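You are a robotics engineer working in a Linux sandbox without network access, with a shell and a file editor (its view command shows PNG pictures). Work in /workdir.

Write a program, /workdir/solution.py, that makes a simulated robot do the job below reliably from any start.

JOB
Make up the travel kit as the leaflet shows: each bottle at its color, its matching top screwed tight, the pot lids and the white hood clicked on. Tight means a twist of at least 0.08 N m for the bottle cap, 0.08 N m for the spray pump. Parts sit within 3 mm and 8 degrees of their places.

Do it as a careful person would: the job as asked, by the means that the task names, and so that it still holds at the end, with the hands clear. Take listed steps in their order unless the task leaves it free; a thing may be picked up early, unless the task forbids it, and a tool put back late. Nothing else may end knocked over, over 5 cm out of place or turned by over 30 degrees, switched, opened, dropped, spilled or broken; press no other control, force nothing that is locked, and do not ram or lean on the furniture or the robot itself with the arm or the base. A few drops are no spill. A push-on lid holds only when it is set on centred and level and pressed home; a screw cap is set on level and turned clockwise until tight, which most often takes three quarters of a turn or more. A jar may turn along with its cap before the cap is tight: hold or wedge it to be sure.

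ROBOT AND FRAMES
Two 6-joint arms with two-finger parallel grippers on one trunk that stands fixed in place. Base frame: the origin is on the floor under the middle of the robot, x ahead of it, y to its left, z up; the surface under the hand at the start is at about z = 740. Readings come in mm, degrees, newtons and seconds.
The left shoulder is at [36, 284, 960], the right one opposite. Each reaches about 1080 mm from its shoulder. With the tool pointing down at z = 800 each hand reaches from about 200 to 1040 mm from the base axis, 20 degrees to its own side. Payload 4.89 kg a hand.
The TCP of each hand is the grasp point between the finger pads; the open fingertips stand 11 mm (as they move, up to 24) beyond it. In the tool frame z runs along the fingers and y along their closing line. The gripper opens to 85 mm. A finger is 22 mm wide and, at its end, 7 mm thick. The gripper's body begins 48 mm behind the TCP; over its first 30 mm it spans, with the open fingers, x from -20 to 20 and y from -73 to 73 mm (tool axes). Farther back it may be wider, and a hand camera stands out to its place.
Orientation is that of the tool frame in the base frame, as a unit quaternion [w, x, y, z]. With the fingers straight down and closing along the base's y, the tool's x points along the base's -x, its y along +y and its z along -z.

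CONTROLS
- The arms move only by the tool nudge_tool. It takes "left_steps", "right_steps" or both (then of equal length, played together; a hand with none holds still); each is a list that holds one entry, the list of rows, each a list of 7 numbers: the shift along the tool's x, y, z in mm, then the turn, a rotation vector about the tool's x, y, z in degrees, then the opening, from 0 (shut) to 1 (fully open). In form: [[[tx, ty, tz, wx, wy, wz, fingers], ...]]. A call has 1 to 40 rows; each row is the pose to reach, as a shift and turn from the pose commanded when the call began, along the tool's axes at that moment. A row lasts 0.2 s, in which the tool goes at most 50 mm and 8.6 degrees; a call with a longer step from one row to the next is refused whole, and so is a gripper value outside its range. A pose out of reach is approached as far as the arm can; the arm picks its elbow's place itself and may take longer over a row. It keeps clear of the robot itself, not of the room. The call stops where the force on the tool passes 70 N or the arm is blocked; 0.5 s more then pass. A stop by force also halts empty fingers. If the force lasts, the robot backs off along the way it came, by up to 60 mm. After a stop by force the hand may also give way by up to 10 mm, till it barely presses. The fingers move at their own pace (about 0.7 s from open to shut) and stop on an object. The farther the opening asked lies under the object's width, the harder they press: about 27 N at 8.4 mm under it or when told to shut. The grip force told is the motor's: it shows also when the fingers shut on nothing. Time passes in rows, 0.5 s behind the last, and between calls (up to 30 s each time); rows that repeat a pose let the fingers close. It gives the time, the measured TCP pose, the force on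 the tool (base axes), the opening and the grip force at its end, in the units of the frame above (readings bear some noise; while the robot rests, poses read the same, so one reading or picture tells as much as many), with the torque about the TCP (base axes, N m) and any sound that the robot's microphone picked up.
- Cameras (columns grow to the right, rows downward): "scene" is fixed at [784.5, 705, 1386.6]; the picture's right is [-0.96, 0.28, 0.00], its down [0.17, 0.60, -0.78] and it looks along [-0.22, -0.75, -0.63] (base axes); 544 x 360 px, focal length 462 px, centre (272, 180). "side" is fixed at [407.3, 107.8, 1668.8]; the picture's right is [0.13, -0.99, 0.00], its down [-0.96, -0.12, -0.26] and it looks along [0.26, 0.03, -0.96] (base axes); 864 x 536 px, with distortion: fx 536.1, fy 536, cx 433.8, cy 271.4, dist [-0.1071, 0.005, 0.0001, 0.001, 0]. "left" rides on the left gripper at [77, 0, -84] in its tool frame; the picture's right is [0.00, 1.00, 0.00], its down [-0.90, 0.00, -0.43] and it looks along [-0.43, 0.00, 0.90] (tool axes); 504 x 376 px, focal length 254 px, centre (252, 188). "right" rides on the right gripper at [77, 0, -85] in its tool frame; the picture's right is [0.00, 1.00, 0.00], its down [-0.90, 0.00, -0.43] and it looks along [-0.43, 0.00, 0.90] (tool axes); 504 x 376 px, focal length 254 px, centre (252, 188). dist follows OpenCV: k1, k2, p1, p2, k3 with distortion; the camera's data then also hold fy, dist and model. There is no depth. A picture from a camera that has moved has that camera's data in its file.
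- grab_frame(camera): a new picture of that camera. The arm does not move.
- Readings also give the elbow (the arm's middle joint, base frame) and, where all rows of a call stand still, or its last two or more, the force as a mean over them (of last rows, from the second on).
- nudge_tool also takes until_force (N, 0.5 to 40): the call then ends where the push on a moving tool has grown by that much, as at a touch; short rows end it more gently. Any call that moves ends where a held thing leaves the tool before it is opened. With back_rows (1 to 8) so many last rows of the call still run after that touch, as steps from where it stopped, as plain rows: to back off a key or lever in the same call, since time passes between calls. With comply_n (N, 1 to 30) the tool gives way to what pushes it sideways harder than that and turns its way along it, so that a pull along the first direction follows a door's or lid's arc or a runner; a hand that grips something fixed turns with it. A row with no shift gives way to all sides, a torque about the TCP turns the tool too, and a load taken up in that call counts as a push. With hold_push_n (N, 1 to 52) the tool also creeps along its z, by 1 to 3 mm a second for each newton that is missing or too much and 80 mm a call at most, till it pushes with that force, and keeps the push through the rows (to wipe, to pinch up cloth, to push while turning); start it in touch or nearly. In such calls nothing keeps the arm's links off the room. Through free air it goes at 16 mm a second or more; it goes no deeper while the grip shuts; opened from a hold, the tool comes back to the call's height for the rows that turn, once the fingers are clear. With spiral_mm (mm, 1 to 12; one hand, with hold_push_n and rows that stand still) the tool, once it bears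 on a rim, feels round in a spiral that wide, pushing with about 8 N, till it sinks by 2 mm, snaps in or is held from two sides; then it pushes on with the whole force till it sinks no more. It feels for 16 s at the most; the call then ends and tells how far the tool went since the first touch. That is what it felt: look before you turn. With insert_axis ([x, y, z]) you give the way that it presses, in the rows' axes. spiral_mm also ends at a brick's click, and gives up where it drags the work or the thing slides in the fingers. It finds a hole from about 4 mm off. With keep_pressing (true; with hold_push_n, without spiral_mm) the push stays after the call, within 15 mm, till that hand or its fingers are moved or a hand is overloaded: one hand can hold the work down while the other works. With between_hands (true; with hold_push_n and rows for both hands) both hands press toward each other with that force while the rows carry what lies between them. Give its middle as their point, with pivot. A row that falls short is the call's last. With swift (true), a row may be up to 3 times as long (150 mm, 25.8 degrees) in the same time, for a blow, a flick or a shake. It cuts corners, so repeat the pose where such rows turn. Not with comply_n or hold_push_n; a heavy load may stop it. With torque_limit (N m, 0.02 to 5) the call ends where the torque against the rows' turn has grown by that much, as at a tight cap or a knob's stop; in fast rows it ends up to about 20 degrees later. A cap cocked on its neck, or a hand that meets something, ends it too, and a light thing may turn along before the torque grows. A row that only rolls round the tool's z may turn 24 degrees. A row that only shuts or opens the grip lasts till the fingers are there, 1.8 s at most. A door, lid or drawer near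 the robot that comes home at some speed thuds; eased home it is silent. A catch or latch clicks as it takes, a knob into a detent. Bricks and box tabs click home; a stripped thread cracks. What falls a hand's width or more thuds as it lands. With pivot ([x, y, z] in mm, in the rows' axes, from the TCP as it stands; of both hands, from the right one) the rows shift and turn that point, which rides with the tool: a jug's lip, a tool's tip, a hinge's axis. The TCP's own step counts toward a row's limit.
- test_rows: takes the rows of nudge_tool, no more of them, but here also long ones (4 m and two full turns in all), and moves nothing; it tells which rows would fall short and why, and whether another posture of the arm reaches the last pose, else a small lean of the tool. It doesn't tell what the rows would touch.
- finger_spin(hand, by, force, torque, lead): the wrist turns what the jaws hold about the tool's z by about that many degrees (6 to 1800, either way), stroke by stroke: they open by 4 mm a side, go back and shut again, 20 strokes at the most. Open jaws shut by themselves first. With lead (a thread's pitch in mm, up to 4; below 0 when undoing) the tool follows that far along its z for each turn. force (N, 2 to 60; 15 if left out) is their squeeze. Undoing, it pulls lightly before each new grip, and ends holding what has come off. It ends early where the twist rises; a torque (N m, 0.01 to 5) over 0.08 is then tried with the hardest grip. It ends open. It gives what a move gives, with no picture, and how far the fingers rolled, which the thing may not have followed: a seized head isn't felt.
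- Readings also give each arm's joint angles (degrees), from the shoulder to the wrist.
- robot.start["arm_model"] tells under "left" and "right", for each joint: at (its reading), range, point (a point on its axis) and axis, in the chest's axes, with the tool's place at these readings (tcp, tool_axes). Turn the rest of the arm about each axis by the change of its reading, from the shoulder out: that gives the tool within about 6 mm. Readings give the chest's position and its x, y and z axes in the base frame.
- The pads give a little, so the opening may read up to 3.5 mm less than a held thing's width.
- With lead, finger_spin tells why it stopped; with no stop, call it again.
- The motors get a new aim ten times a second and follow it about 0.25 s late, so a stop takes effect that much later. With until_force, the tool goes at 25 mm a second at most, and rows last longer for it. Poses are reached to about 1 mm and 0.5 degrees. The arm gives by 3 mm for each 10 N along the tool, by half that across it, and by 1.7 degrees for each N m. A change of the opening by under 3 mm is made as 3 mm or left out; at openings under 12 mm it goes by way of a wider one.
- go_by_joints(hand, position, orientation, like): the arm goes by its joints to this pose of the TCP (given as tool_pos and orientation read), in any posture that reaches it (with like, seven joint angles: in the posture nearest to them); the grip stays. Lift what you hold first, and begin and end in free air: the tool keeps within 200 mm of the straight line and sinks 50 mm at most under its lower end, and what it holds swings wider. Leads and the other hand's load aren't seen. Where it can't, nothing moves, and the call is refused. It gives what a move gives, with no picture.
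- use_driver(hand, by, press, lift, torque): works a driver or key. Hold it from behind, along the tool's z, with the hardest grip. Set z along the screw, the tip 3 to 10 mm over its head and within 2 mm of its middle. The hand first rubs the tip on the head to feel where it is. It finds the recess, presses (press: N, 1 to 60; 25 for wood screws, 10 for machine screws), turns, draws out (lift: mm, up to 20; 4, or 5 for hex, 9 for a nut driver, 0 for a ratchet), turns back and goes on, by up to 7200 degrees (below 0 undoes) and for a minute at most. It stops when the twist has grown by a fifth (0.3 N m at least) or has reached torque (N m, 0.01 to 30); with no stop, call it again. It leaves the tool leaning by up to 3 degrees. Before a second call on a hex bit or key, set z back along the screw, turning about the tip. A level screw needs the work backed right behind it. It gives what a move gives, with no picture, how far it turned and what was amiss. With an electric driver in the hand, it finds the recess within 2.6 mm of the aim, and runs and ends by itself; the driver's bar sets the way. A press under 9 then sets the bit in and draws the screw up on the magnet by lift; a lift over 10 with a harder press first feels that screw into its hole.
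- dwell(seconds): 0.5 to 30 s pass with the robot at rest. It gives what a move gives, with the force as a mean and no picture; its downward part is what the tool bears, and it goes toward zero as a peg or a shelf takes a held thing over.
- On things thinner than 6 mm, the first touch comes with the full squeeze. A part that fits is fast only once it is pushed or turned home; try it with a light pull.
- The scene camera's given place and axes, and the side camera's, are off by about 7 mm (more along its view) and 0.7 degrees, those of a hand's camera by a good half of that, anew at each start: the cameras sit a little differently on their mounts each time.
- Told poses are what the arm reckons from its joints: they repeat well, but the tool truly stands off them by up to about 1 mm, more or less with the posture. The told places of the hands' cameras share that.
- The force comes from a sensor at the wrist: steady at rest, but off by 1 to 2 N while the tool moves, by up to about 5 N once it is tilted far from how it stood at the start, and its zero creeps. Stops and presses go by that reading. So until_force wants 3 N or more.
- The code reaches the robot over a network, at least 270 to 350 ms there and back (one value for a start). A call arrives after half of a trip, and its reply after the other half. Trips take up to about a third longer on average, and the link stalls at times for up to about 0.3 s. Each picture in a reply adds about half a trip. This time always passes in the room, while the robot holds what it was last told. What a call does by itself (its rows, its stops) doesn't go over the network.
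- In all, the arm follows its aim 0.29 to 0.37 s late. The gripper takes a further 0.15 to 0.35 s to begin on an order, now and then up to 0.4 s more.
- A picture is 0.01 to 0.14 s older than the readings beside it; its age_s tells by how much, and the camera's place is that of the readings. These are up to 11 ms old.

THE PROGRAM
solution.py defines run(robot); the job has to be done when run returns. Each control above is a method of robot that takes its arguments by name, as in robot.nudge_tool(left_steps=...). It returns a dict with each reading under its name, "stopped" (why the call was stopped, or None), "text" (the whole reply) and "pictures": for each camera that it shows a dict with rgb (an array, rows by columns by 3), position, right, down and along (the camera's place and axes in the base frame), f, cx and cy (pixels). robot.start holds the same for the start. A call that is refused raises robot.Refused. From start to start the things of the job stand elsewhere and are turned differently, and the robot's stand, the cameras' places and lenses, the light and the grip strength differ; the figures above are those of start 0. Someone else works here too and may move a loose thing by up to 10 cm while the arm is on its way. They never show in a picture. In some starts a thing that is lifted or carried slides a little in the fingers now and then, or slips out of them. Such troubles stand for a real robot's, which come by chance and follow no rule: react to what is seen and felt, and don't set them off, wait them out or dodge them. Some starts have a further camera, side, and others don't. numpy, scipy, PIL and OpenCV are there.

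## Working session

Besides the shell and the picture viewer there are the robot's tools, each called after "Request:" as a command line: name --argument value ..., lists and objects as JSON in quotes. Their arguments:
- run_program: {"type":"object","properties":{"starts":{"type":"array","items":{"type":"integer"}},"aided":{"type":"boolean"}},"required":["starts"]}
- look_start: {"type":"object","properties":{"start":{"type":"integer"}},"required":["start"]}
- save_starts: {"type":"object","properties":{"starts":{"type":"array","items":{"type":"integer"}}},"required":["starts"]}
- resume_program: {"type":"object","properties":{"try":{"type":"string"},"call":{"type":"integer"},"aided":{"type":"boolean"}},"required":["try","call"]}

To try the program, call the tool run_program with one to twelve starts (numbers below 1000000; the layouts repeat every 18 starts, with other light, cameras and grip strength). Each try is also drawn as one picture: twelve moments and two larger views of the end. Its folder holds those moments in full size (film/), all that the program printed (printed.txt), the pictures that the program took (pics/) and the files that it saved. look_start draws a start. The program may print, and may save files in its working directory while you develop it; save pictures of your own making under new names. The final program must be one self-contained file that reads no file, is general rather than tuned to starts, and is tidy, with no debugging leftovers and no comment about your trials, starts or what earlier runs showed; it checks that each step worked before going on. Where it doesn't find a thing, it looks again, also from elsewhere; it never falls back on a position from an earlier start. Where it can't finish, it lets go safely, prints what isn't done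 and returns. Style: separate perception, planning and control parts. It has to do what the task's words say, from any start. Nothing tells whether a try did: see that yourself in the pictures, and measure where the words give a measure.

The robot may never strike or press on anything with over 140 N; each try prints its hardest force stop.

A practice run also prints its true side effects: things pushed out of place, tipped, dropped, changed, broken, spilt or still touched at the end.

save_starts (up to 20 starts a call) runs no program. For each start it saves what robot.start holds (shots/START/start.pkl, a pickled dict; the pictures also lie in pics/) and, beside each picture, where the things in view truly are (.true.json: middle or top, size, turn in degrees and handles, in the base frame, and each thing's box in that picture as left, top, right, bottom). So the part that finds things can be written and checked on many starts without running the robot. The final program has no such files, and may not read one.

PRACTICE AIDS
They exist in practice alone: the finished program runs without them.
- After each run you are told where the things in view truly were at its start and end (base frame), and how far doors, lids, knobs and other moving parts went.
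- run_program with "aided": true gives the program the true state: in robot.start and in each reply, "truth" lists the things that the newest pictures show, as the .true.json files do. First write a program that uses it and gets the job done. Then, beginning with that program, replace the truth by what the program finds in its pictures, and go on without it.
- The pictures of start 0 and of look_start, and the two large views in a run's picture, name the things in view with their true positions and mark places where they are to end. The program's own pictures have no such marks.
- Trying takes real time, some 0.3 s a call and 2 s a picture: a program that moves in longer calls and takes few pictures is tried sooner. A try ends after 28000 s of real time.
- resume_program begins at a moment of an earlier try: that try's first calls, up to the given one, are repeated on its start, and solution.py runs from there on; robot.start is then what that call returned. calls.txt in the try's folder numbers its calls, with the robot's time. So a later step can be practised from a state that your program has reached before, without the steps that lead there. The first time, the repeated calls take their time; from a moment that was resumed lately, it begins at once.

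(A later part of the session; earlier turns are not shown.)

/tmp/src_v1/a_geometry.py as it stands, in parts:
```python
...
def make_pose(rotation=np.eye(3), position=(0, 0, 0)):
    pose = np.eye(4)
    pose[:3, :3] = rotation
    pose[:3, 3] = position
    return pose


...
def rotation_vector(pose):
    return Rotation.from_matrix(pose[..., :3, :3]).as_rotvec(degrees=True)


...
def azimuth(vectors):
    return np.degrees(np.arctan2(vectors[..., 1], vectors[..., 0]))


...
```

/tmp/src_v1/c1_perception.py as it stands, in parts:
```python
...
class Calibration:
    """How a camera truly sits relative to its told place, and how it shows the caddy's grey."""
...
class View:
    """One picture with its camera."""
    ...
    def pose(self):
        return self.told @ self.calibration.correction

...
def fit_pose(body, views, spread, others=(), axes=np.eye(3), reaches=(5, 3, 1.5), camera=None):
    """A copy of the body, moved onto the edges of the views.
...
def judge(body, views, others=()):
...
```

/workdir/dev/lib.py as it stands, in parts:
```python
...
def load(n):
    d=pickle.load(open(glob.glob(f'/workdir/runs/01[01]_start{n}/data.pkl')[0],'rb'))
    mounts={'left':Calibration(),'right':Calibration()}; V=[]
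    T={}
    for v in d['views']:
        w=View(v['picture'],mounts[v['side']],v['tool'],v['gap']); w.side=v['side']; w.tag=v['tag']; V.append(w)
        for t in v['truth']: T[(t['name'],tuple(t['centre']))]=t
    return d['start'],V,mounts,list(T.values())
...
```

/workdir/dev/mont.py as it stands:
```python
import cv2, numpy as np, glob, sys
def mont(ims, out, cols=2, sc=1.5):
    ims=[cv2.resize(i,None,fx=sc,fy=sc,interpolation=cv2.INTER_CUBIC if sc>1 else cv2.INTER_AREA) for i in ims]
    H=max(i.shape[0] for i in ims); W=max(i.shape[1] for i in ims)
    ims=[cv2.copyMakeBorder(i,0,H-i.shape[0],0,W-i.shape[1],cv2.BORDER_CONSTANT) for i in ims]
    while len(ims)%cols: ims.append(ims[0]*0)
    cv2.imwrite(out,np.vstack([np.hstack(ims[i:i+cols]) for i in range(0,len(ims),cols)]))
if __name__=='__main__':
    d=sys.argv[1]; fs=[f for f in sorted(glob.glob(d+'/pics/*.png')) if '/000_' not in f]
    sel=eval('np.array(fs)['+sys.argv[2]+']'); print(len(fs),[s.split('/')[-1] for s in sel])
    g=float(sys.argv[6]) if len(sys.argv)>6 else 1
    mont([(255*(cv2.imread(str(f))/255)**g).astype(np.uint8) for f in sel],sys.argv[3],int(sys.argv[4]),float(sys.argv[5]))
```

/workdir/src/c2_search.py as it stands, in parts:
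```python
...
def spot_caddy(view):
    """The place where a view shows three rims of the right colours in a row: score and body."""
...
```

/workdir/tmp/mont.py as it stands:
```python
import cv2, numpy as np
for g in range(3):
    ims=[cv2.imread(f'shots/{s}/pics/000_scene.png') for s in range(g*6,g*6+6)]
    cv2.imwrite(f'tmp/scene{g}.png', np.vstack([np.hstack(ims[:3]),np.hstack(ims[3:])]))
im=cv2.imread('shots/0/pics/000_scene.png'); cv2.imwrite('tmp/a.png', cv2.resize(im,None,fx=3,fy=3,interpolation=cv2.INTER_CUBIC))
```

```bash
cd /workdir; cat src/f_job.py
```

```text
# ======================================================================================
# The job
# ======================================================================================

ATTEMPTS = 9
TIGHT_TORQUE, THREAD_LEAD, CLICK_FORCE = 0.18, 3.0, 27.0


@dataclass(eq=False)
class Step:
    """One part's place in the kit: in the caddy, or on the part of an earlier step.

    On a rim the part would stand higher by rim; slack is how much higher it sits before it is
    screwed or pressed home.
    """
    kind: Kind
    offset: tuple
    rim: float
    base: "Step" = None
    fastening: str = None
    slack: float = 0.0
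    part: Body = None
    done: bool = False
    attempts: int = 0


def leaflet_steps():
    bottles = {colour: Step(BOTTLES[colour], pocket, 18)
               for colour, pocket in BOTTLE_POCKETS.items()}
    caps = [Step(kind, (0, 0, 66.5), 11.5, bottles[colour], "screw", 4.7)
            for colour, kind in CAPS.items()]
    pump = Step(PUMP, (0, 0, 14.3), 11.5, bottles["pink"], "screw", 4.7)
    hood = Step(HOOD, (0, 0, 70), 17.5, pump, "press", 3.0)
    pots = [Step(POT, pocket, 8) for pocket in POT_POCKETS]
    lids = [Step(LID, (0, 0, 20), 6.6, pot, "press", 1.0) for pot in pots]
    return [*bottles.values(), *caps, pump, hood, *pots, *lids, Step(FUNNEL, FUNNEL_HOLE, 15)]


@dataclass
class Load:
    """A part in the fingers.

    in_hand is its pose in the tool frame and appearance that pose as the hand's camera alone
    tells it; taken_from is the tool pose that took it.
    """
    part: Body
    width: float
    in_hand: np.ndarray
    appearance: np.ndarray
    taken_from: np.ndarray

    @property
    def points(self):
        return transform(self.in_hand, self.part.shape.coarse_skin)


class Bench:
    """What is known of the table: the caddy, the fixtures, and the loose and seated parts."""

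    def __init__(self):
        self.steps = leaflet_steps()
        self.caddy = None
        self.fixtures, self.loose = [], []

    def bodies(self, without=None):
        seated = [step.part for step in self.steps if step.part]
        return [body for body in (self.caddy, *self.fixtures, *seated, *self.loose)
                if body is not without]

    def relief(self, without=None):
        return Relief(self.caddy.pose, self.bodies(without))

    def airspace(self, certain=True):
        """The relief for travel: above every loose part, wherever someone may have put it."""
        tallest = max([part.shape.height for part in self.loose if part.kind is not PUMP] + [27])
        return Relief(self.caddy.pose, self.bodies(), 8 + (tallest if certain else TALLEST_PART))

    def seat(self, step):
        """The pose in which the step's part is to end."""
        if step.base is None:
            return self.caddy.pose @ shift(step.offset)
        return make_pose(self.caddy.pose[:3, :3], step.base.part.pose[:3, 3] + step.offset)

    def sits_at(self, step, part):
        """Whether the part is on the step's seat, fastened or not."""
        miss = transform(inverse(self.seat(step)), part.pose[:3, 3])
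        return length(miss[:2]) < 4 and -2.5 < miss[2] < step.slack + 2.5 and part.tilt < 6

    def track_caddy(self, view):
        """Set the caddy, and what sits in it, to where a close view shows it."""
        others = self.bodies(without=self.caddy)
        caddy = fit_pose(self.caddy, [view], (1.5, 1.5, 0.01, 0.01, 0.01, 0.1), others)
        verdict = judge(caddy, [view], others)
        if verdict.edges < PLAUSIBLE:
            raise Setback("the caddy is not where it was")
        for step in self.steps:
            if step.part:
                step.part.pose = caddy.pose @ inverse(self.caddy.pose) @ step.part.pose
        self.caddy.pose = caddy.pose

    def track(self, part, views, spread=ON_TABLE, hidden_by=(), axes=np.eye(3)):
        """Set the part to where the views show it; tells whether they do."""
        others = [*self.bodies(without=part), *hidden_by]
        fitted = fit_pose(part, views, spread, others, axes)
        if judge(fitted, views, others).score < PLAUSIBLE:
            return False
        part.pose = fitted.pose
        return True

    def next_step(self):
        """The first step of the leaflet that is open and can be tried, or None."""
        return next((step for step in self.steps if not step.done and step.attempts < ATTEMPTS
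                     and (not step.base or step.base.done)), None)

    def missing(self):
        """The kinds of part that are still needed but whose place is not known."""
        kinds = [step.kind for step in self.steps if not step.part]
        for part in self.loose:
            kinds.remove(part.kind)
        return kinds

    def update(self, views):
        """Check the known parts against views of the whole table, and search for the others."""
        self.loose = [part for part in self.loose if self.track(part, views)]
        covered = [step.base for step in self.steps if step.part]
        for step in self.steps:
            if step.part and step not in covered and not (
                    self.track(step.part, views, SEATED) and self.sits_at(step, step.part)):
                step.part, step.done = None, False
        for kind in self.missing():
            if kind.shape.anchor[0] != "white" and kind is not PUMP:
                self._search(kind, views)
        for shape in (TRAY, PUMP_STAND, FUNNEL_STAND):
            if not any(fixture.shape is shape for fixture in self.fixtures):
                fixture = find(shape, (0,), self.caddy, views, self.bodies(without=self.caddy))
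                self.fixtures += [fixture] if fixture else []
        for kind in sorted(self.missing(), key=lambda kind: -kind.shape.radius):
            self._search(kind, views)

    def _search(self, kind, views):
        guesses = [raised(self.seat(step), rise) for step in self.steps
                   if step.kind is kind and not step.part and (not step.base or step.base.part)
                   for rise in (step.slack, step.slack + 7)]
        if kind is PUMP:
            guesses += [raised(body.pose, 4) for body in self.fixtures if body.shape is PUMP_STAND]
        part = find(kind.shape, kind.tilts, self.caddy, views, self.bodies(without=self.caddy),
                    guesses)
        if part:
            part.kind = kind
            self.loose.append(part)


class Job:
    """Carries out the leaflet's steps with one hand at a time while the other is parked."""

    # Where to look from: the spot in the caddy's frame, the distance, and the tool's yaw and pitch.
    CALIBRATION_LOOKS = (((0, 15), 230, 0, 25), ((0, 15), 220, 0, -22), ((0, 15), 220, 90, 12),
                         ((-120, -10), 250, 0, 8), ((0, 15), 220, -90, 12), ((120, -10), 250, 0, 8))
    SURVEY_LOOKS = (((130, -10), 270, 0, 12), ((130, -160), 270, 0, 12), ((-40, -160), 270, 0, 12),
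                    ((-230, -160), 270, 0, 12), ((-220, -10), 270, 0, 12), ((-40, 10), 260, 0, 25))
    SECOND_LOOKS = (((130, -10), 230, 70, 12), ((130, -150), 230, -70, 0), ((0, 30), 230, 70, 12),
                    ((-80, -150), 230, 70, 0), ((-280, -130), 250, -70, 12), ((-200, 20), 230, 70, 12))

    def __init__(self, robot):
        self.robot = robot
        self.hands = [Hand(robot, side) for side in ("left", "right")]
        self.models = [hand.model for hand in self.hands]
        self.hand = None
        self.bench = Bench()
        self.certain = False
        self.held = None

    # ---- Sharing the table between the arms

    def arm_costs(self):
        return [0.0 if hand is self.hand else 1.5 for hand in self.hands]

    def planner(self, part):
        return GraspPlanner(self.models, self.arm_costs(), self.bench.caddy.pose,
                            self.bench.bodies(), part)

    def park(self, hand):
        airspace = self.bench.airspace(self.certain)
        hand.travel(airspace, plan_parking(hand.model, airspace))

    def use(self, arm):
        hand = self.hands[arm]
        if hand is not self.hand:
            self.park(self.hands[1 - arm])
            self.hand = hand
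        return hand

    # ---- Looking

    def look_at(self, spot, distance, yaw, pitch, arm_costs=None):
        """A view of a spot of the table, by whichever hand takes it more easily."""
        frame, airspace = self.bench.caddy.pose, self.bench.airspace(self.certain)
        plans = [plan_view(model, airspace, transform(frame, np.array([*spot, 20.0])), distance,
                           azimuth(-frame[:3, 1]) + yaw, pitch) for model in self.models]
        costs = np.add([cost for cost, _ in plans], arm_costs or self.arm_costs())
        if np.isinf(costs.min()):
            return []
        hand = self.use(costs.argmin())
        hand.opening = FULL_GAP
        hand.travel(airspace, plans[costs.argmin()][1])
        return [hand.look()]

    def locate_caddy(self):
        """Find the caddy in the first pictures, or else by turning the hands about."""
        start = self.robot.start["pictures"]
        views = [View(start[hand.side], hand.calibration, hand.pose, hand.gap)
                 for hand in self.hands if hand.side in start]
        self.bench.caddy = (find_caddy(views) or find_caddy(
            [View(picture) for name, picture in start.items() if name not in ("left", "right")]))
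        for yaw, hand in itertools.product((180, 120, 240, 60), self.hands):
            if self.bench.caddy:
                return
            position = hand.aim[:3, 3] * (1, 1, 0) + Z * (TABLE_GUESS + 340)
            hand.move(shift(position - hand.aim[:3, 3]) @ hand.aim)
            hand.move(*sweep(hand.aim, shift(position) @ pointing_down(yaw, 10), False))
            scene = self.robot.grab_frame(camera="scene")["pictures"]["scene"]
            self.bench.caddy = find_caddy([hand.look(), View(scene)])
        if not self.bench.caddy:
            raise Setback("the caddy was not found")

    def calibrate(self, arm):
        """Fit the caddy and the hand camera's true place to views from several sides."""
        only = [0 if other == arm else np.inf for other in range(2)]
        views = [view for look in self.CALIBRATION_LOOKS for view in self.look_at(*look, only)]
        caddy = find_caddy(views[:1]) or find_caddy(views[1:])
        if not caddy:
            raise Setback("the caddy does not show from close by")
        camera = self.hands[arm].calibration
        caddy = fit_pose(caddy, views, (8, 8, 8, 0.01, 0.01, 3), camera=camera,
                         reaches=(16, 12, 8, 5, 3, 1.5))
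        for view in views:
            del view.clear
        camera.grey = caddy_grey(caddy, views)
        if judge(caddy, views).edges < CONVINCING:
            raise Setback("the hand camera could not be calibrated")
        self.bench.caddy = caddy

    def survey(self):
        """Look over the whole table, and again from other sides if a part does not show."""
        views = []
        for looks in (self.SURVEY_LOOKS, self.SECOND_LOOKS):
            views += [view for look in looks for view in self.look_at(*look)]
            self.bench.update(views)
            if not self.bench.missing():
                break
        self.certain = True

    def confirm(self, part, leeway, spread=ON_TABLE):
        """Look at the part from where the hand is; gives the small shift since it was last seen."""
        before, centre = part.pose, part.centre
        if not self.bench.track(part, [self.hand.look()], spread):
            raise Setback(f"the {part.kind.name} is not where it was")
        if length(part.centre - centre) > leeway:
            raise Setback(f"the {part.kind.name} has shifted")
        return part.pose @ inverse(before)

    # ---- Moving a part

    def reach(self, part, tool, opening, spread=ON_TABLE):
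        """Bring the open fingers round the part, looking at it from above and once there."""
        hand = self.hand
        hand.opening = opening
        hand.travel(self.bench.airspace(), raised(tool, LOOK_HEIGHT))
        tool = self.confirm(part, 5, spread) @ tool
        hand.move(raised(tool, hand.aim[2, 3] - tool[2, 3]))
        if hand.feel(tool, 5, 5) and hand.pose[2, 3] > tool[2, 3] + 2.5:
            raise Setback(f"the hand met something beside the {part.kind.name}")
        tool = self.confirm(part, 3, spread) @ tool
        if length((tool - hand.aim)[:2, 3]) > 0.9:
            hand.move(shift((tool - hand.aim)[:3, 3] * (1, 1, 0)) @ hand.aim)

    def pick(self, plan):
        hand, part = self.use(plan.arm), plan.part
        part.pose = plan.source
        self.reach(part, part.pose @ plan.grasp, plan.opening)
        if not hand.grip(plan.width):
            raise Setback(f"the fingers shut at {hand.gap:.0f} mm on the {part.kind.name}")
        self.bench.loose.remove(part)
        height = part.centre[2]
        part.pose = hand.pose @ inverse(plan.grasp)
        part.pose = raised(part.pose, height - part.centre[2])
        view = hand.look()
        self.bench.track(part, [view], GRIPPED, axes=turn(Z, azimuth(hand.pose[:3, 1]))[:3, :3])
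        seen = fit_in_hand(part, view) or part
        self.held = Load(part, plan.width, inverse(hand.pose) @ part.pose,
                         inverse(hand.pose) @ seen.pose, hand.aim)

    def carry(self, target):
        """Take the held part over its target, and see whether it has slid on the way."""
        hand, load = self.hand, self.held
        hand.travel(self.bench.airspace(),
                    raised(target @ inverse(load.in_hand), LOOK_HEIGHT + 15), [load.points])
        if abs(hand.gap - load.width) > 4.5:
            raise Setback(f"the {load.part.kind.name} is no longer in the fingers")
        view = hand.look()
        load.part.pose = hand.pose @ load.appearance
        seen = fit_in_hand(load.part, view)
        if not seen:
            raise Setback(f"the {load.part.kind.name} does not sit in the fingers as it should")
        slide = inverse(hand.pose) @ seen.pose @ inverse(load.appearance)
        if length(seen.centre - load.part.centre) > 1.2 or length(rotation_vector(slide)) > 3:
            load.in_hand, load.appearance = slide @ load.in_hand, slide @ load.appearance
        load.part.pose = hand.pose @ load.in_hand
        return view

    def lower(self, target, slack, rim):
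        """Lower the held part onto target by feel, and feel round for the way in if it lands high."""
        hand, load = self.hand, self.held
        tool = target @ inverse(load.in_hand)
        entry = max(self.bench.relief().overlap(transform(tool, load.points), 0), 0)
        hand.move(raised(tool, hand.aim[2, 3] - tool[2, 3]))
        for radius in (3.5, 6):
            hand.move(raised(tool, entry + 6))
            hand.feel(raised(tool, -6), 4, 2)
            if hand.pose[2, 3] > tool[2, 3] + slack + 2.5:
                hand.seek(8, radius)
            height = hand.pose[2, 3] - tool[2, 3]
            if height < (slack + rim) / 2:
                return
            hand.hoist(entry + 6 - height)
        raise Setback(f"the {load.part.kind.name} stops {height:.0f} mm above its place")

    def release(self):
        """Open the fingers round the part, and draw them up clear of it."""
        self.hand.set_opening(max(self.held.width + 8, 12))
        self.held = None
        self.hand.hoist(LOOK_HEIGHT)

    def put_down(self, target):
        """Set the held part on the table, where it is loose again."""
        hand, load = self.hand, self.held
        tool = target @ inverse(load.in_hand)
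        hand.move(raised(tool, hand.aim[2, 3] - tool[2, 3]), raised(tool, 15))
        hand.feel(raised(tool, -6), 3.5, 1.5)
        self.release()
        load.part.pose = target
        if self.bench.track(load.part, [hand.look()]):
            self.bench.loose.append(load.part)
        else:
            self.certain = False

    def bring(self, step):
        """Move a loose part for this step to its seat, or to the table if it must be turned first."""
        bench = self.bench
        parts = [part for part in bench.loose if part.kind is step.kind]
        if not parts:
            raise Setback(f"no {step.kind.name} is in sight")
        part = min(parts, key=lambda part: length(part.centre - bench.seat(step)[:3, 3]))
        if bench.sits_at(step, part):
            bench.loose.remove(part)
            step.part = part
            return
        seat = bench.seat(step)
        plan = plan_move(self.planner(part), raised(seat, step.slack), bench.loose)
        self.pick(plan)
        view = self.carry(plan.target)
        if not plan.to_seat:
            self.put_down(plan.target)
            return
        bench.track_caddy(view)
        if step.base and not bench.track(step.base.part, [view], ON_TABLE, [part]):
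            raise Setback(f"the {step.base.kind.name} is not in its place")
        target = raised(bench.seat(step) @ inverse(seat) @ plan.target, -step.slack)
        self.lower(target, step.slack, step.rim)
        self.release()
        part.pose = raised(target, step.slack)
        step.part = part

    # ---- Fastening and checking

    def screw_tight(self, step):
        part, kind = step.part, step.kind
        opening = kind.width + 10
        arm, tool = self.planner(part).from_above(
            kind.holds[0].low + 3 + fingertip(kind.width), opening, True)
        hand = self.use(arm)
        self.reach(part, tool, opening, SEATED)
        if not hand.grip(kind.width):
            raise Setback(f"the fingers shut at {hand.gap:.0f} mm on the {kind.name}")
        hand.feel(raised(hand.aim, -2.5), 4, 0.8)
        tight = hand.twist(900, TIGHT_TORQUE, THREAD_LEAD)
        hand.set_opening(opening)
        hand.hoist(LOOK_HEIGHT)
        if not tight:
            raise Setback(f"the {kind.name} has not come tight")

    def press_home(self, step):
        part = step.part
        arm, tool = self.planner(part).from_above(part.shape.height + fingertip(0), 0, False)
        hand = self.use(arm)
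        hand.opening = part.kind.width + 8
        hand.travel(self.bench.airspace(), raised(tool, 25))
        tool = self.confirm(part, 4, SEATED) @ tool
        hand.set_opening(0.0)
        hand.move(raised(tool, 5))
        hand.feel(raised(tool, -22), CLICK_FORCE, 0.7)
        hand.opening = 0.0
        hand.move(raised(tool, 25))
        hand.set_opening(part.kind.width + 8)
        if not any("snap" in sound for hand in self.hands for sound in hand.sounds):
            raise Setback(f"the {part.kind.name} did not click")

    def check(self, step):
        """See that the step's part sits where it is to end."""
        part = step.part
        part.pose = raised(part.pose, (self.bench.seat(step) - part.pose)[2, 3])
        self.confirm(part, 6, SEATED)
        if not self.bench.sits_at(step, part):
            raise Setback(f"the {part.kind.name} sits off its place")

    # ---- The order of things

    def let_go(self):
        """After a setback: put down what is held, open the fingers, and rise."""
        hand, load, self.held = self.hand, self.held, None
        if load and hand.gap > 1.5:
            hand.travel(self.bench.airspace(), raised(load.taken_from, 30), [load.points])
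            hand.feel(raised(load.taken_from, -2), 4, 3)
        if hand.opening == 0:
            hand.set_opening(min(hand.gap + 9, FULL_GAP))
        airspace = self.bench.airspace(False)
        rise = rise_needed(hand.model, airspace, hand.aim[None], gripper_points(round(hand.gap)))[0]
        hand.hoist(np.clip(rise, 0, 120))

    def attempt(self, step):
        if not step.part:
            for hand in self.hands:
                hand.sounds.clear()
            self.bring(step)
        if step.part:
            if step.fastening == "screw":
                self.screw_tight(step)
            elif step.fastening == "press":
                self.press_home(step)
            self.check(step)
            step.done = True

    def run(self):
        self.locate_caddy()
        for arm in (1, 0):
            self.calibrate(arm)
        while step := self.bench.next_step():
            try:
                if not self.certain:
                    self.survey()
                if step is self.bench.next_step():
                    self.attempt(step)
            except Setback as setback:
                print(f"{step.kind.name}: {setback}; looking again")
                self.certain = False
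                with contextlib.suppress(Setback):
                    self.let_go()
            step.attempts += 1
        self.park(self.hand)


def run(robot):
    job = Job(robot)
    try:
        job.run()
    except Setback as setback:
        print(f"Stopped: {setback}")
    undone = [step.kind.name for step in job.bench.steps if not step.done]
    print(f"Not done: {', '.join(undone)}" if undone else "The travel kit is made up.")
```

```bash
cd /workdir; cat dev/hook.py dev/build.py dev/lib.py dev/sim.py dev/ed.py
```

```text
# ---- development hooks (not part of the final program)
import pickle, time, traceback
_LOG=open('log.txt','w'); _REC=[]; _T=[0.0]; _TRUTH=[None]
np.set_printoptions(suppress=True,precision=1,linewidth=200)
def _log(*a): print('[%d %.0f]'%(len(_REC),_T[0]),*[str(x).replace('array','') for x in a],file=_LOG,flush=True)
class _Proxy:
    def __init__(s,r): s._r=r; s.start=r.start; s.Refused=r.Refused
    def __getattr__(s,k):
        def call(**kw):
            o=getattr(s._r,k)(**kw); _REC.append((k,kw,o)); _T[0]=o.get('time',_T[0])
            if 'truth' in o: _TRUTH[0]=o['truth']
            ex=[l[:110] for l in o['text'].split('\n') if l and not l.startswith(('left','right','chest','time','stops so far','truth','stopped: the force on the tool changed')) and 'as much as was asked' not in l]
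            if ex and k!='grab_frame': _log('   ',k,ex)
            return o
        return call
def _true(b):
    if not _TRUTH[0] or b.kind is None: return ''
    c=[t for t in _TRUTH[0] if b.kind.name.split()[-1] in t['name'].split()[-1]]
    if not c: return ''
    t=min(c,key=lambda t:length(b.centre-t['centre'])); return 'err %s tilt %s'%(b.centre-t['centre'],t['tilt'])
def _wrap(owner,name,after):
    g=globals(); f=getattr(owner,name) if owner else g[name]
    def w(*a,**k):
        t0=time.process_time(); r=f(*a,**k); after(r,time.process_time()-t0,*a,**k); return r
    setattr(owner,name,w) if owner else g.__setitem__(name,w)
_V=[None]
_wrap(None,'judge',lambda r,t,*a,**k:_V.__setitem__(0,r))
def _v(): return 'e%.2f c%.2f s%.1f'%(_V[0].edges,_V[0].colour,_V[0].seen)
_track=Bench.track
def _tr(s,part,views,*a,**k):
    c=part.centre; r=_track(s,part,views,*a,**k)
    if len(views)==1 or not r: _log('  track',part.kind.name,r,_v(),'d',part.centre-c,_true(part))
    return r
Bench.track=_tr
_tc=Bench.track_caddy
def _tc2(s,v):
    p=s.caddy.pose; _tc(s,v); _log('  caddy',_v(),'d',(s.caddy.pose-p)[:3,3],'yaw %.2f'%azimuth(s.caddy.pose[:3,0]))
Bench.track_caddy=_tc2
_wrap(Bench,'update',lambda r,t,s,v:_log('survey %.0fs'%t,len(v),len(s.fixtures),'; '.join('%s %s t%.0f %.2f'%(b.kind.name,transform(inverse(s.caddy.pose),b.centre).round(),b.tilt,judge(b,v,s.bodies(b)).score) for b in s.loose),'MISSING',[k.name for k in s.missing()]))
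_wrap(Job,'calibrate',lambda r,t,s,a:pickle.dump({**{h.side:(h.calibration.correction,h.calibration.grey) for h in s.hands},'caddy':s.bench.caddy.pose},open('cal.pkl','wb')))
_wrap(Hand,'seek',lambda r,t,s,f,rad:_log('  seek',rad,'z %.1f'%s.pose[2,3]))
_wrap(Job,'carry',lambda r,t,s,tg:_log('  carried',_true(s.held.part)))
_wrap(Job,'calibrate',lambda r,t,s,a:_log('cal',a,_v(),s.bench.caddy.pose[:3,3],s.hands[a].calibration.correction[:3,3]))
_wrap(None,'plan_move',lambda r,t,g,*a:_log('PLAN',r.part.kind.name,'%.1fs'%t,'direct' if r.to_seat else 'STAGE %.0f'%angle_between(r.target[:3,2],Z),'cost %.1f arm %d w %.0f open %.0f'%(r.cost,r.arm,r.width,r.opening),'lean/yaw',[(round(length(l)),round(y)) for l,y in (lean_and_yaw(p@r.grasp) for p in (r.source,r.target))],'tip',transform(r.grasp,Z*fingertip(r.width))))
_wrap(None,'fit_in_hand',lambda r,t,p,v,*a:_log('  inhand',_v(),r and ((r.centre-p.centre)@v.tool[:3,:3],rotation_vector(r.pose@inverse(p.pose))@v.tool[:3,:3],_true(p),_true(r))))
_wrap(Hand,'feel',lambda r,t,s,goal,force,step:_log('  feel',force,r,'above goal',(s.pose-goal)[:3,3],'F',s.force))
_wrap(Hand,'grip',lambda r,t,s,w:_log('  grip',r,s.gap,s.squeeze))
_si=Setback.__init__
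Setback.__init__=lambda s,m:(_si(s,m),_log('SETBACK',m))[0]
_run=run
def run(robot):
    try: _run(_Proxy(robot))
    finally:
        pickle.dump((robot.start,_REC),open('rec.pkl','wb')); print('cpu %.0f'%time.process_time())
import sys,glob
src=''.join(open(f).read() for f in sorted(glob.glob('/workdir/src/*.py')))
extra=''.join(open(f).read() for f in sys.argv[1:])
open('/workdir/solution.py','w').write(src.rstrip('\n')+'\n'+extra)
import sys,glob,pickle,time
sys.path.insert(0,'/workdir/dev')
exec(compile(''.join(open(f).read() for f in sorted(glob.glob('/workdir/src/*.py'))),'ALL','exec'))
from mont import mont
np.set_printoptions(suppress=True,precision=2,linewidth=200)
def load(n):
    d=pickle.load(open(glob.glob(f'/workdir/runs/01[01]_start{n}/data.pkl')[0],'rb'))
    mounts={'left':Calibration(),'right':Calibration()}; V=[]
    T={}
    for v in d['views']:
        w=View(v['picture'],mounts[v['side']],v['tool'],v['gap']); w.side=v['side']; w.tag=v['tag']; V.append(w)
        for t in v['truth']: T[(t['name'],tuple(t['centre']))]=t
    return d['start'],V,mounts,list(T.values())
STARTS=[18,19,20,21,23,24,25,26,27,28,29]
def true_caddy(T):
    c=[t for t in T if t['name']=='kit caddy'][0]; return Body(CADDY,shift((*c['centre'][:2],740))@turn(Z,c['yaw']))
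NAMES={'square shampoo bottle':[BOTTLES['teal']],'square lotion bottle':[BOTTLES['yellow']],'square spray bottle':[BOTTLES['pink']],'little pot':[POT],'little funnel':[FUNNEL],'bottle cap':list(CAPS.values()),'spray pump':[PUMP],'pump hood':[HOOD],'pot lid':[LID]}
def true_body(t,k=None):
    k=k or NAMES[t['name']][0]
    return Body(k.shape,shift(t['centre'])@turn(Z,t['yaw'])@turn(X,-t['tilt'])@shift(-k.shape.middle),k)
def overlay(v,bodies,box=None,sc=4,g=.7,others=()):
    im=cv2.resize((255*(np.clip(v.rgb[...,::-1],0,255)/255)**g).astype(np.uint8),None,fx=sc,fy=sc,interpolation=cv2.INTER_CUBIC)
    for b in bodies:
        t=Trace(b,v,[o for o in list(bodies)+list(others) if o is not b],1.5)
        for q,w in zip(t.pixels,t.weights): cv2.circle(im,tuple(((q+.5)*sc-.5).round().astype(int).tolist()),1,(0,255,0) if w>.5 else (0,0,255),-1)
    if box is not None:
        c=v.project(box[0]); r=int(box[1]*v.focal/length(box[0]-v.pose[:3,3])*sc)
        im=cv2.getRectSubPix(im,(2*r,2*r),tuple(((c+.5)*sc).tolist())); im=cv2.resize(im,(box[2],box[2]),interpolation=cv2.INTER_AREA)
    return im
def loadcal(n):
    st,V,M,T=load(n); C=pickle.load(open('/workdir/tmp/cal.pkl','rb'))
    for h in M: M[h].correction=C[n,h][0]; M[h].grey=caddy_grey(Body(CADDY,C[n,h][1]),[v for v in V if v.side==h and v.tag=='cal'])
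    return st,V,M,T,{h:Body(CADDY,C[n,h][1]) for h in M}
def loadrec(d):
    """A run's record, with a view for each grab_frame call (numbered as in log.txt)."""
    import re
    st,rec=pickle.load(open(f'/workdir/runs/{d}/rec.pkl','rb'))[:2]
    cal={'left':Calibration(),'right':Calibration()}
    try:
        c=pickle.load(open(f'/workdir/runs/{d}/cal.pkl','rb'))
        for h in cal: cal[h].correction,cal[h].grey=c[h]
        caddy=Body(CADDY,c['caddy'])
    except FileNotFoundError: caddy=None
    V={}
    for i,(k,kw,o) in enumerate(rec):
        if k=='grab_frame' and kw['camera'] in cal:
            h=kw['camera']; p=o if f'{h}_tool_pos' in o else next(r[2] for r in rec[i::-1] if f'{h}_tool_pos' in r[2])
            w,x,y,z=p[f'{h}_orientation']; tool=make_pose(Rotation.from_quat([x,y,z,w]).as_matrix(),p[f'{h}_tool_pos'])
            v=View(o['pictures'][h],cal[h],tool,p[f'{h}_finger_gap']); v.side=h; v.truth=o.get('truth'); V[i+1]=v
    if caddy is None:
        for h in cal:
            vs=[v for v in V.values() if v.side==h][:6]
            caddy=fit_pose(find_caddy(vs[:1]),vs,(8,8,8,.01,.01,3),camera=cal[h],reaches=(16,12,8,5,3,1.5))
            for v in vs: del v.clear
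            cal[h].grey=caddy_grey(caddy,vs)
            for v in vs: v.colour_maps={}
    return st,rec,V,caddy
def truth_of(v,name,near=None):
    c=[t for t in v.truth if name in t['name']]
    return min(c,key=lambda t:length(np.array(t['centre'])-(v.tool[:3,3] if near is None else near)))
"""Planning-only trial of all layouts, with random drops."""
exec(open('/workdir/dev/lib.py').read())
import json,collections
def layout(n,flip=False):
    T={}
    for f in glob.glob(f'/workdir/shots/{n}/pics/*.true.json'):
        d=json.load(open(f)); d=d if isinstance(d,list) else d.get('things',d)
        for t in d: T[(t['name'],tuple(t['centre']))]=t
    T=list(T.values()); st=pickle.load(open(f'/workdir/shots/{n}/start.pkl','rb'))
    c=[np.array(t['centre']) for t in T if t['name']=='kit caddy'] or [np.array(t['centre'])-(139.4,-139.4,0) for t in T if t['name']=='travel kit leaflet']
    b=Bench(); F=shift((*c[0][:2],740))@turn(Z,-135); b.caddy=Body(CADDY,F)
    b.fixtures=[Body(s,F@shift(p)) for s,p in ((PUMP_STAND,(198,51,0)),(FUNNEL_STAND,(-205,-34.5,0)),(TRAY,(-303,20,0)))]
    caps=list(CAPS.values())
    for t in T:
        if t['name'] in NAMES:
            p=true_body(t,caps.pop() if t['name']=='bottle cap' else None)
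            if flip and p.kind is PUMP and p.tilt>45: p.pose=turned_about(p.pose,p.centre,Z*180)
            b.loose.append(p)
    return b,[ArmModel(s,st) for s in ('left','right')]
def drop(b,part,rng,reach=70):
    c0=part.centre
    for _ in range(500):
        tilt=rng.choice(part.kind.tilts); R=turn(Z,rng.uniform(0,360))@turn(X,tilt)@shift(-part.shape.middle)
        xy=c0[:2]+rng.normal(size=2)*reach/2
        pose=shift((*xy,740-transform(R,part.shape.corners)[:,2].min()))@R
        pts=transform(pose,part.shape.coarse_skin); loc=transform(inverse(b.caddy.pose),pts)
        if loc[:,1].min()<-214 or loc[:,0].max()>232 or (loc[:,1]-loc[:,2]/1.96).max()>100: continue
        if any(o.shape.contains(transform(inverse(o.pose),pts),-0.5).any() for o in b.bodies(part)+[Body(FENCE,b.caddy.pose)]): continue
        part.pose=pose; return
def describe(b,p): return '%s at %s tilt %.0f az %.0f'%(p.kind.name,transform(inverse(b.caddy.pose),p.centre).round(),p.tilt,azimuth((inverse(b.caddy.pose)@p.pose)[:3,2]))
def solve(b,models,step,part,log):
    pf=lambda p:GraspPlanner(models,[0,0],b.caddy.pose,b.bodies(),p)
    for k in range(7):
        try: plan=plan_move(pf(part),raised(b.seat(step),step.slack),b.loose)
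        except Setback as e: log.append('FAIL'); return False
        tipz=transform(plan.grasp,Z*fingertip(plan.width))
        plan.part.pose=plan.target
        log.append('%s%.1f'%('' if plan.to_seat else ('st%.0f/%.0f:'%(part.tilt,plan.width) if plan.part is part else 'aside:'),plan.cost)+('(%.0f,%.0f,%.0f)'%(tipz[0],tipz[2],angle_between(plan.grasp[:3,2],-Z)) if VERB else ''))
        if plan.to_seat: return True
    log.append('LOOP'); return False
VERB=False
def trial(n,flip,rng=None,which=None):
    b,models=layout(n,flip); out=[]
    for i,step in enumerate(b.steps):
        part=min((p for p in b.loose if p.kind is step.kind),key=lambda p:length(p.centre-b.seat(step)[:3,3])); log=[]
        if which is None: solve(b,models,step,part,log); out.append(' '.join(log))
        elif i==which:
            drop(b,part,rng); d=describe(b,part); t0=time.time(); ok=solve(b,models,step,part,log)
            return ok,'L%d %s: %s %.0fs'%(n,d,' '.join(log),time.time()-t0),part.kind.name
        b.loose.remove(part); part.pose=b.seat(step); step.part=part
    return out
if __name__=='__main__':
    if sys.argv[1]=='all':
        for n in range(18):
            VERB=n<2; t0=time.time(); print(n,' | '.join(trial(n,0)),'%.0fs'%(time.time()-t0),flush=True)
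    else:
        rng=np.random.default_rng(int(sys.argv[1])); cnt=collections.Counter(); tot=collections.Counter()
        for k in range(int(sys.argv[2])):
            ok,txt,name=trial(rng.integers(18),0,rng,k%12); tot[name]+=1
            if not ok: cnt[name]+=1; print(txt,flush=True)
        print(dict(cnt),sum(cnt.values()),'of',sum(tot.values()))
class F:
    def __init__(s,n): s.n='/workdir/src/'+n; s.t=open(s.n).read()
    def rep(s,a,b):
        assert s.t.count(a)==1,(s.t.count(a),a); s.t=s.t.replace(a,b); return s
    def between(s,a,b,new):
        i=s.t.index(a); j=s.t.index(b,i) if b else len(s.t); s.t=s.t[:i]+new+s.t[j:]; return s
    def add(s,t): s.t+=t; return s
    def __enter__(s): return s
    def __exit__(s,*a):
        if a[0] is None: open(s.n,'w').write(s.t)
```

```bash
cd /workdir; cat > /tmp/a.py <<'E'
exec(open('/workdir/dev/lib.py').read())
import cv2
ims=[cv2.imread(f) for f in sorted(glob.glob('/workdir/runs/015_start10/pics/*right.png'))+['/workdir/runs/015_start10/pics/000_left.png','/workdir/runs/015_start10/pics/000_scene.png']]
ims=[cv2.resize(i,(400,298)) for i in ims]
cv2.imwrite('/tmp/m.png',np.vstack([np.hstack(ims[i:i+3]) for i in (0,3,6)]))
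st,rec=pickle.load(open('/workdir/runs/015_start10/rec.pkl','rb'))
for i,(k,kw,o) in enumerate(rec):
    if k=='grab_frame':
        v=View(o['pictures']['right']); s,c=spot_caddy(v)
        if c is not None:
            c2=fit_pose(c,[v],(8,8,.1,.01,.01,4),reaches=(8,5,3)); print(i+1,s,c.pose[:3,3],azimuth(c.pose[:3,0]),judge(c2,[v]))
        else: print(i+1,s)
print([t for t in rec[-1][2]['truth'] if 'caddy' in t['name']])
E
python3 /tmp/a.py
```

```text
3 0.38224307 [611. -79. 740.] -135.0 Verdict(edges=np.float64(0.2390427011965478), colour=np.float64(0.864796865277174), seen=np.float64(1.0), evidence=np.float64(-75.20685712897988))
5 0.45126596 [611. -79. 740.] -135.0 Verdict(edges=np.float64(0.30269681321146913), colour=np.float64(0.8272409369351297), seen=np.float64(1.0), evidence=np.float64(-29.29896951248252))
7 0.35998952 [614. -79. 740.] -135.0 Verdict(edges=np.float64(0.2682422487606366), colour=np.float64(0.8129036726952508), seen=np.float64(1.0), evidence=np.float64(-55.41540379004048))
9 0.4498028 [605. -85. 740.] -135.0 Verdict(edges=np.float64(0.3069019445185106), colour=np.float64(0.862031201508305), seen=np.float64(1.0), evidence=np.float64(-28.11889845812317))
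11 0.36963952 [611. -76. 740.] -135.0 Verdict(edges=np.float64(0.2554901997315874), colour=np.float64(0.8483997677884451), seen=np.float64(1.0), evidence=np.float64(-64.05874262193005))
13 0.43519637 [617. -76. 740.] -135.0 Verdict(edges=np.float64(0.30210036652182193), colour=np.float64(0.8859423070055682), seen=np.float64(1.0), evidence=np.float64(-31.198446323914755))
[{'name': 'kit caddy', 'centre': [613.0, -77.0, 754.0], 'size': [170.0, 116.0, 28.0], 'yaw': -135.0, 'tilt': 0, 'foot_top_z': [740.0, 768.0]}]
```

View /tmp/m.png

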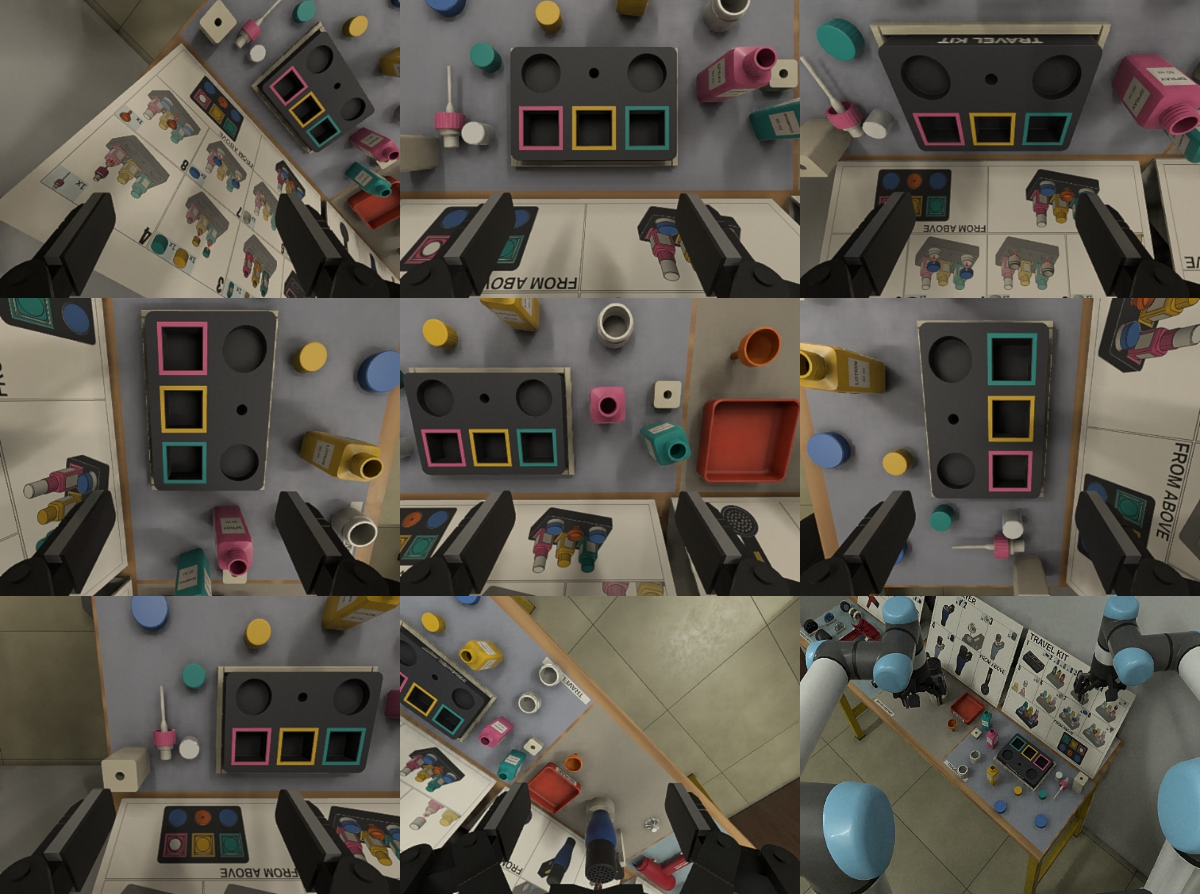

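```bash
cd /workdir; cat > /tmp/a.py <<'E'
exec(open('/workdir/dev/lib.py').read())
st,rec=pickle.load(open('/workdir/runs/015_start10/rec.pkl','rb'))
cal=Calibration(); V=[]
for i,(k,kw,o) in enumerate(rec):
    if k=='grab_frame':
        p=rec[i-1][2]; h='right'
        w,x,y,z=p[f'{h}_orientation']; tool=make_pose(Rotation.from_quat([x,y,z,w]).as_matrix(),p[f'{h}_tool_pos'])
        V.append(View(o['pictures']['right'],cal,tool,85.))
print(V[0].focal,V[0].centre)
for v in V:
    s,c=spot_caddy(v)
    c2=fit_pose(c,[v],(8,8,8,1,1,4),reaches=(8,5,3,1.5)); print(c2.pose[:3,3],judge(c2,[v]))
c=fit_pose(spot_caddy(V[0])[1],V,(8,8,8,.01,.01,3),camera=cal,reaches=(16,12,8,5,3,1.5))
print(c.pose[:3,3],cal.correction[:3,3],rotation_vector(cal.correction),[round(judge(c,[v]).edges,2) for v in V])
# all first pictures
for n in range(18):
    st=pickle.load(open(f'/workdir/shots/{n}/start.pkl','rb')); out=[]
    for name,p in st['pictures'].items():
        if name in('left','right'):
            w,x,y,z=st[f'{name}_orientation']; v=View(p,None,make_pose(Rotation.from_quat([x,y,z,w]).as_matrix(),st[f'{name}_tool_pos']),85.)
        else: v=View(p)
        s,c=spot_caddy(v)
        if s>0.002:
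            a=judge(fit_pose(c,[v],(8,8,.1,.01,.01,4),reaches=(8,5,3)),[v]); c2=fit_pose(c,[v],(8,8,8,.01,.01,4),reaches=(8,5,3,1.5)); b=judge(c2,[v])
            out.append('%s %.3f %s yaw%.0f %.2f/%.2f s%.1f'%(name,s,c2.pose[:3,3].round(),azimuth(c2.pose[:3,0]),a.score,b.score,b.seen))
    print(n,' | '.join(out))
E
python3 /tmp/a.py; grep -n "SETBACK\|survey" runs/015_start{4,5,12}/log.txt | cut -c1-200
```

```text
254.2 [251.5 187.5]
[612.46 -79.74 753.  ] Verdict(edges=np.float64(0.9021276529032161), colour=np.float64(0.975609756097561), seen=np.float64(1.0), evidence=np.float64(374.2321231377998))
[604.57 -72.28 749.99] Verdict(edges=np.float64(0.9174523295435002), colour=np.float64(0.9878048780487805), seen=np.float64(1.0), evidence=np.float64(357.98106603068965))
[613.58 -79.81 752.55] Verdict(edges=np.float64(0.8885875822204343), colour=np.float64(0.9878048780487805), seen=np.float64(1.0), evidence=np.float64(365.0546632290104))
[609.   -77.67 752.38] Verdict(edges=np.float64(0.8938881313563907), colour=np.float64(0.9878048780487805), seen=np.float64(1.0), evidence=np.float64(355.68746597881284))
[612.3  -74.16 752.74] Verdict(edges=np.float64(0.8873246965347824), colour=np.float64(0.9846927959744524), seen=np.float64(1.0), evidence=np.float64(364.1986793112755))
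[611.35 -77.73 751.58] Verdict(edges=np.float64(0.922374536984053), colour=np.float64(0.9878048780487805), seen=np.float64(1.0), evidence=np.float64(374.40990189540884))
[612.43 -76.57 739.87] [ 2.18  0.41 13.5 ] [ 0.56  0.14 -0.36] [np.float64(0.85), np.float64(0.89), np.float64(0.84), np.float64(0.88), np.float64(0.85), np.float64(0.89)]
0 scene 0.644 [691. -11. 745.] yaw-135 0.79/0.79 s1.0 | right 0.427 [676.  -3. 741.] yaw-135 0.89/0.89 s0.9 | left 0.050 [667.  17. 731.] yaw-133 0.05/0.05 s0.9 | side 0.500 [677. -12. 736.] yaw-135 0.82/0.83 s1.0
1 scene 0.531 [716. -32. 741.] yaw-135 0.87/0.87 s1.0 | right 0.481 [724. -42. 736.] yaw-135 0.77/0.81 s1.0 | side 0.560 [716. -38. 737.] yaw-135 0.89/0.90 s1.0
2 scene 0.185 [678.  56. 742.] yaw-135 0.70/0.70 s1.0 | right 0.022 [637.  75. 756.] yaw-135 0.00/0.00 s1.0 | left 0.068 [701.  75. 740.] yaw-180 0.07/0.07 s0.8 | side 0.230 [682.  63. 750.] yaw-135 0.88/0.89 s1.0
3 scene 0.590 [ 645. -110.  747.] yaw-135 0.79/0.82 s1.0 | right 0.384 [ 650. -110.  741.] yaw-135 0.84/0.84 s1.0 | left 0.677 [ 653. -113.  744.] yaw-135 0.85/0.88 s1.0 | side 0.398 [ 646. -114.  744.] yaw-135 0.79/0.81 s1.0
4 scene 0.052 [600. -31. 740.] yaw-134 0.57/0.57 s1.0 | right 0.227 [573. -39. 737.] yaw-135 0.82/0.86 s1.0 | left 0.302 [585. -40. 736.] yaw-135 0.76/0.79 s1.0 | side 0.068 [577. -41. 728.] yaw-135 0.68/0.75 s1.0
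5 scene 0.567 [568.  37. 746.] yaw-135 0.78/0.77 s1.0 | right 0.293 [583.  36. 743.] yaw-135 0.76/0.79 s1.0 | left 0.020 [599.  26. 728.] yaw-179 0.06/0.07 s0.8 | side 0.488 [574.  35. 748.] yaw-135 0.86/0.89 s1.0
6 scene 0.602 [712. -58. 730.] yaw-134 0.73/0.77 s1.0 | right 0.567 [725. -39. 729.] yaw-135 0.59/0.83 s1.0 | left 0.030 [821.  21. 739.] yaw76 0.08/0.08 s0.6 | side 0.391 [724. -45. 737.] yaw-135 0.84/0.85 s1.0
7 scene 0.537 [685. -80. 749.] yaw-136 0.77/0.80 s1.0 | right 0.398 [683. -83. 744.] yaw-136 0.84/0.89 s0.8 | left 0.665 [687. -68. 743.] yaw-135 0.84/0.86 s1.0 | side 0.612 [675. -80. 735.] yaw-135 0.80/0.82 s1.0
8 scene 0.180 [ 713. -102.  732.] yaw-135 0.56/0.58 s1.0 | right 0.482 [ 717. -111.  751.] yaw-135 0.65/0.79 s0.8 | side 0.600 [ 726. -110.  743.] yaw-135 0.84/0.84 s1.0
9 scene 0.340 [683.   5. 743.] yaw-135 0.71/0.72 s1.0 | right 0.526 [681.  -4. 744.] yaw-135 0.84/0.88 s1.0 | left 0.055 [797.  28. 748.] yaw28 0.03/0.04 s0.8 | side 0.509 [671.   2. 738.] yaw-135 0.87/0.88 s1.0
10 scene 0.453 [611. -82. 736.] yaw-135 0.77/0.78 s1.0 | right 0.504 [611. -78. 751.] yaw-135 0.56/0.87 s1.0 | left 0.045 [635. -66. 737.] yaw-180 0.05/0.06 s0.9 | side 0.610 [613. -81. 735.] yaw-135 0.85/0.86 s1.0
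11 scene 0.508 [ 683. -152.  744.] yaw-135 0.84/0.84 s1.0 | right 0.193 [ 684. -146.  741.] yaw-135 0.89/0.89 s1.0 | side 0.549 [ 672. -148.  750.] yaw-135 0.81/0.84 s1.0
12 scene 0.387 [ 692. -157.  743.] yaw-135 0.68/0.69 s1.0 | right 0.321 [ 681. -142.  745.] yaw-135 0.81/0.86 s0.9 | left 0.116 [ 688. -149.  746.] yaw-135 0.68/0.74 s0.7 | side 0.539 [ 688. -151.  749.] yaw-135 0.74/0.77 s1.0
13 scene 0.543 [539.  -8. 747.] yaw-135 0.76/0.77 s1.0 | right 0.303 [536.  -5. 740.] yaw-135 0.81/0.81 s1.0 | side 0.529 [531.  -5. 740.] yaw-135 0.84/0.84 s1.0
14 scene 0.490 [581. -48. 721.] yaw-135 0.71/0.85 s1.0 | right 0.653 [574. -43. 744.] yaw-135 0.70/0.74 s1.0 | left 0.002 [725.  71. 735.] yaw-164 0.00/0.00 s1.0 | side 0.396 [574. -39. 746.] yaw-135 0.85/0.86 s1.0
15 scene 0.184 [ 659. -129.  737.] yaw-135 0.66/0.66 s1.0 | right 0.444 [ 647. -110.  734.] yaw-135 0.72/0.82 s1.0 | left 0.716 [ 647. -110.  741.] yaw-135 0.86/0.86 s1.0 | side 0.541 [ 648. -112.  745.] yaw-135 0.84/0.85 s1.0
16 scene 0.415 [577. -46. 739.] yaw-135 0.85/0.85 s1.0 | right 0.556 [579. -38. 732.] yaw-135 0.63/0.71 s1.0 | left 0.088 [602. -43. 730.] yaw-179 0.05/0.06 s0.9 | side 0.435 [580. -42. 738.] yaw-135 0.84/0.84 s1.0
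17 scene 0.283 [614. -88. 739.] yaw-136 0.63/0.62 s1.0 | right 0.092 [617. -74. 747.] yaw-135 0.63/0.69 s1.0 | left 0.198 [615. -83. 734.] yaw-135 0.80/0.90 s1.0 | side 0.345 [613. -68. 740.] yaw-135 0.83/0.83 s1.0
runs/015_start4/log.txt:3:[39 89] survey 21s 6 3 teal bottle [-209.   29.   39.] t0 0.58; yellow bottle [-130.  -59.   39.] t0 0.59; pink bottle [-124.   46.   39.] t0 0.65; teal cap [  89. -126.    8
runs/015_start4/log.txt:13:[48 128] SETBACK the caddy is not where it was
runs/015_start4/log.txt:15:[64 165] survey 1s 6 3 yellow bottle [-130.  -59.   39.] t0 0.60; pink bottle [-124.   46.   39.] t0 0.66; teal cap [  89. -126.    8.] t0 0.82; yellow cap [  -3. -114.    8
runs/015_start4/log.txt:130:[211 638] SETBACK the hood is not where it was
runs/015_start4/log.txt:132:[224 662] survey 1s 6 3 pot lid [125. -63.   6.] t0 0.89; pot lid [ 163. -152.    6.] t0 0.84; funnel [-279. -123.   22.] t0 0.66; pot [-192. -121.   14.] t0 0.69; pot [-10
runs/015_start5/log.txt:3:[39 88] survey 22s 6 3 teal bottle [-218.   64.   39.] t0 0.65; yellow bottle [-129.  -39.   39.] t0 0.68; pink bottle [-119.   39.   39.] t0 0.64; teal cap [ 187. -142.    8
runs/015_start5/log.txt:4:[55 146] survey 2s 12 3 teal bottle [-217.   64.   39.] t0 0.64; yellow bottle [-129.  -39.   39.] t0 0.70; pink bottle [-119.   39.   39.] t0 0.66; teal cap [ 186. -142.    
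runs/015_start12/log.txt:3:[42 101] survey 22s 6 2 teal bottle [-195.   13.   39.] t0 0.54; yellow bottle [-128.  -70.   39.] t0 0.60; pink bottle [-131.   12.   39.] t0 0.60; teal cap [156. -39.   8.
runs/015_start12/log.txt:127:[198 660] SETBACK the pot is not where it was
runs/015_start12/log.txt:129:[212 688] survey 4s 6 3 pot lid [ 106. -160.    6.] t0 0.88; pot lid [ 188. -147.    6.] t0 0.82; funnel [-217.  -56.   22.] t0 0.70; pot [-207. -136.   13.] t0 0.71; pot 
```

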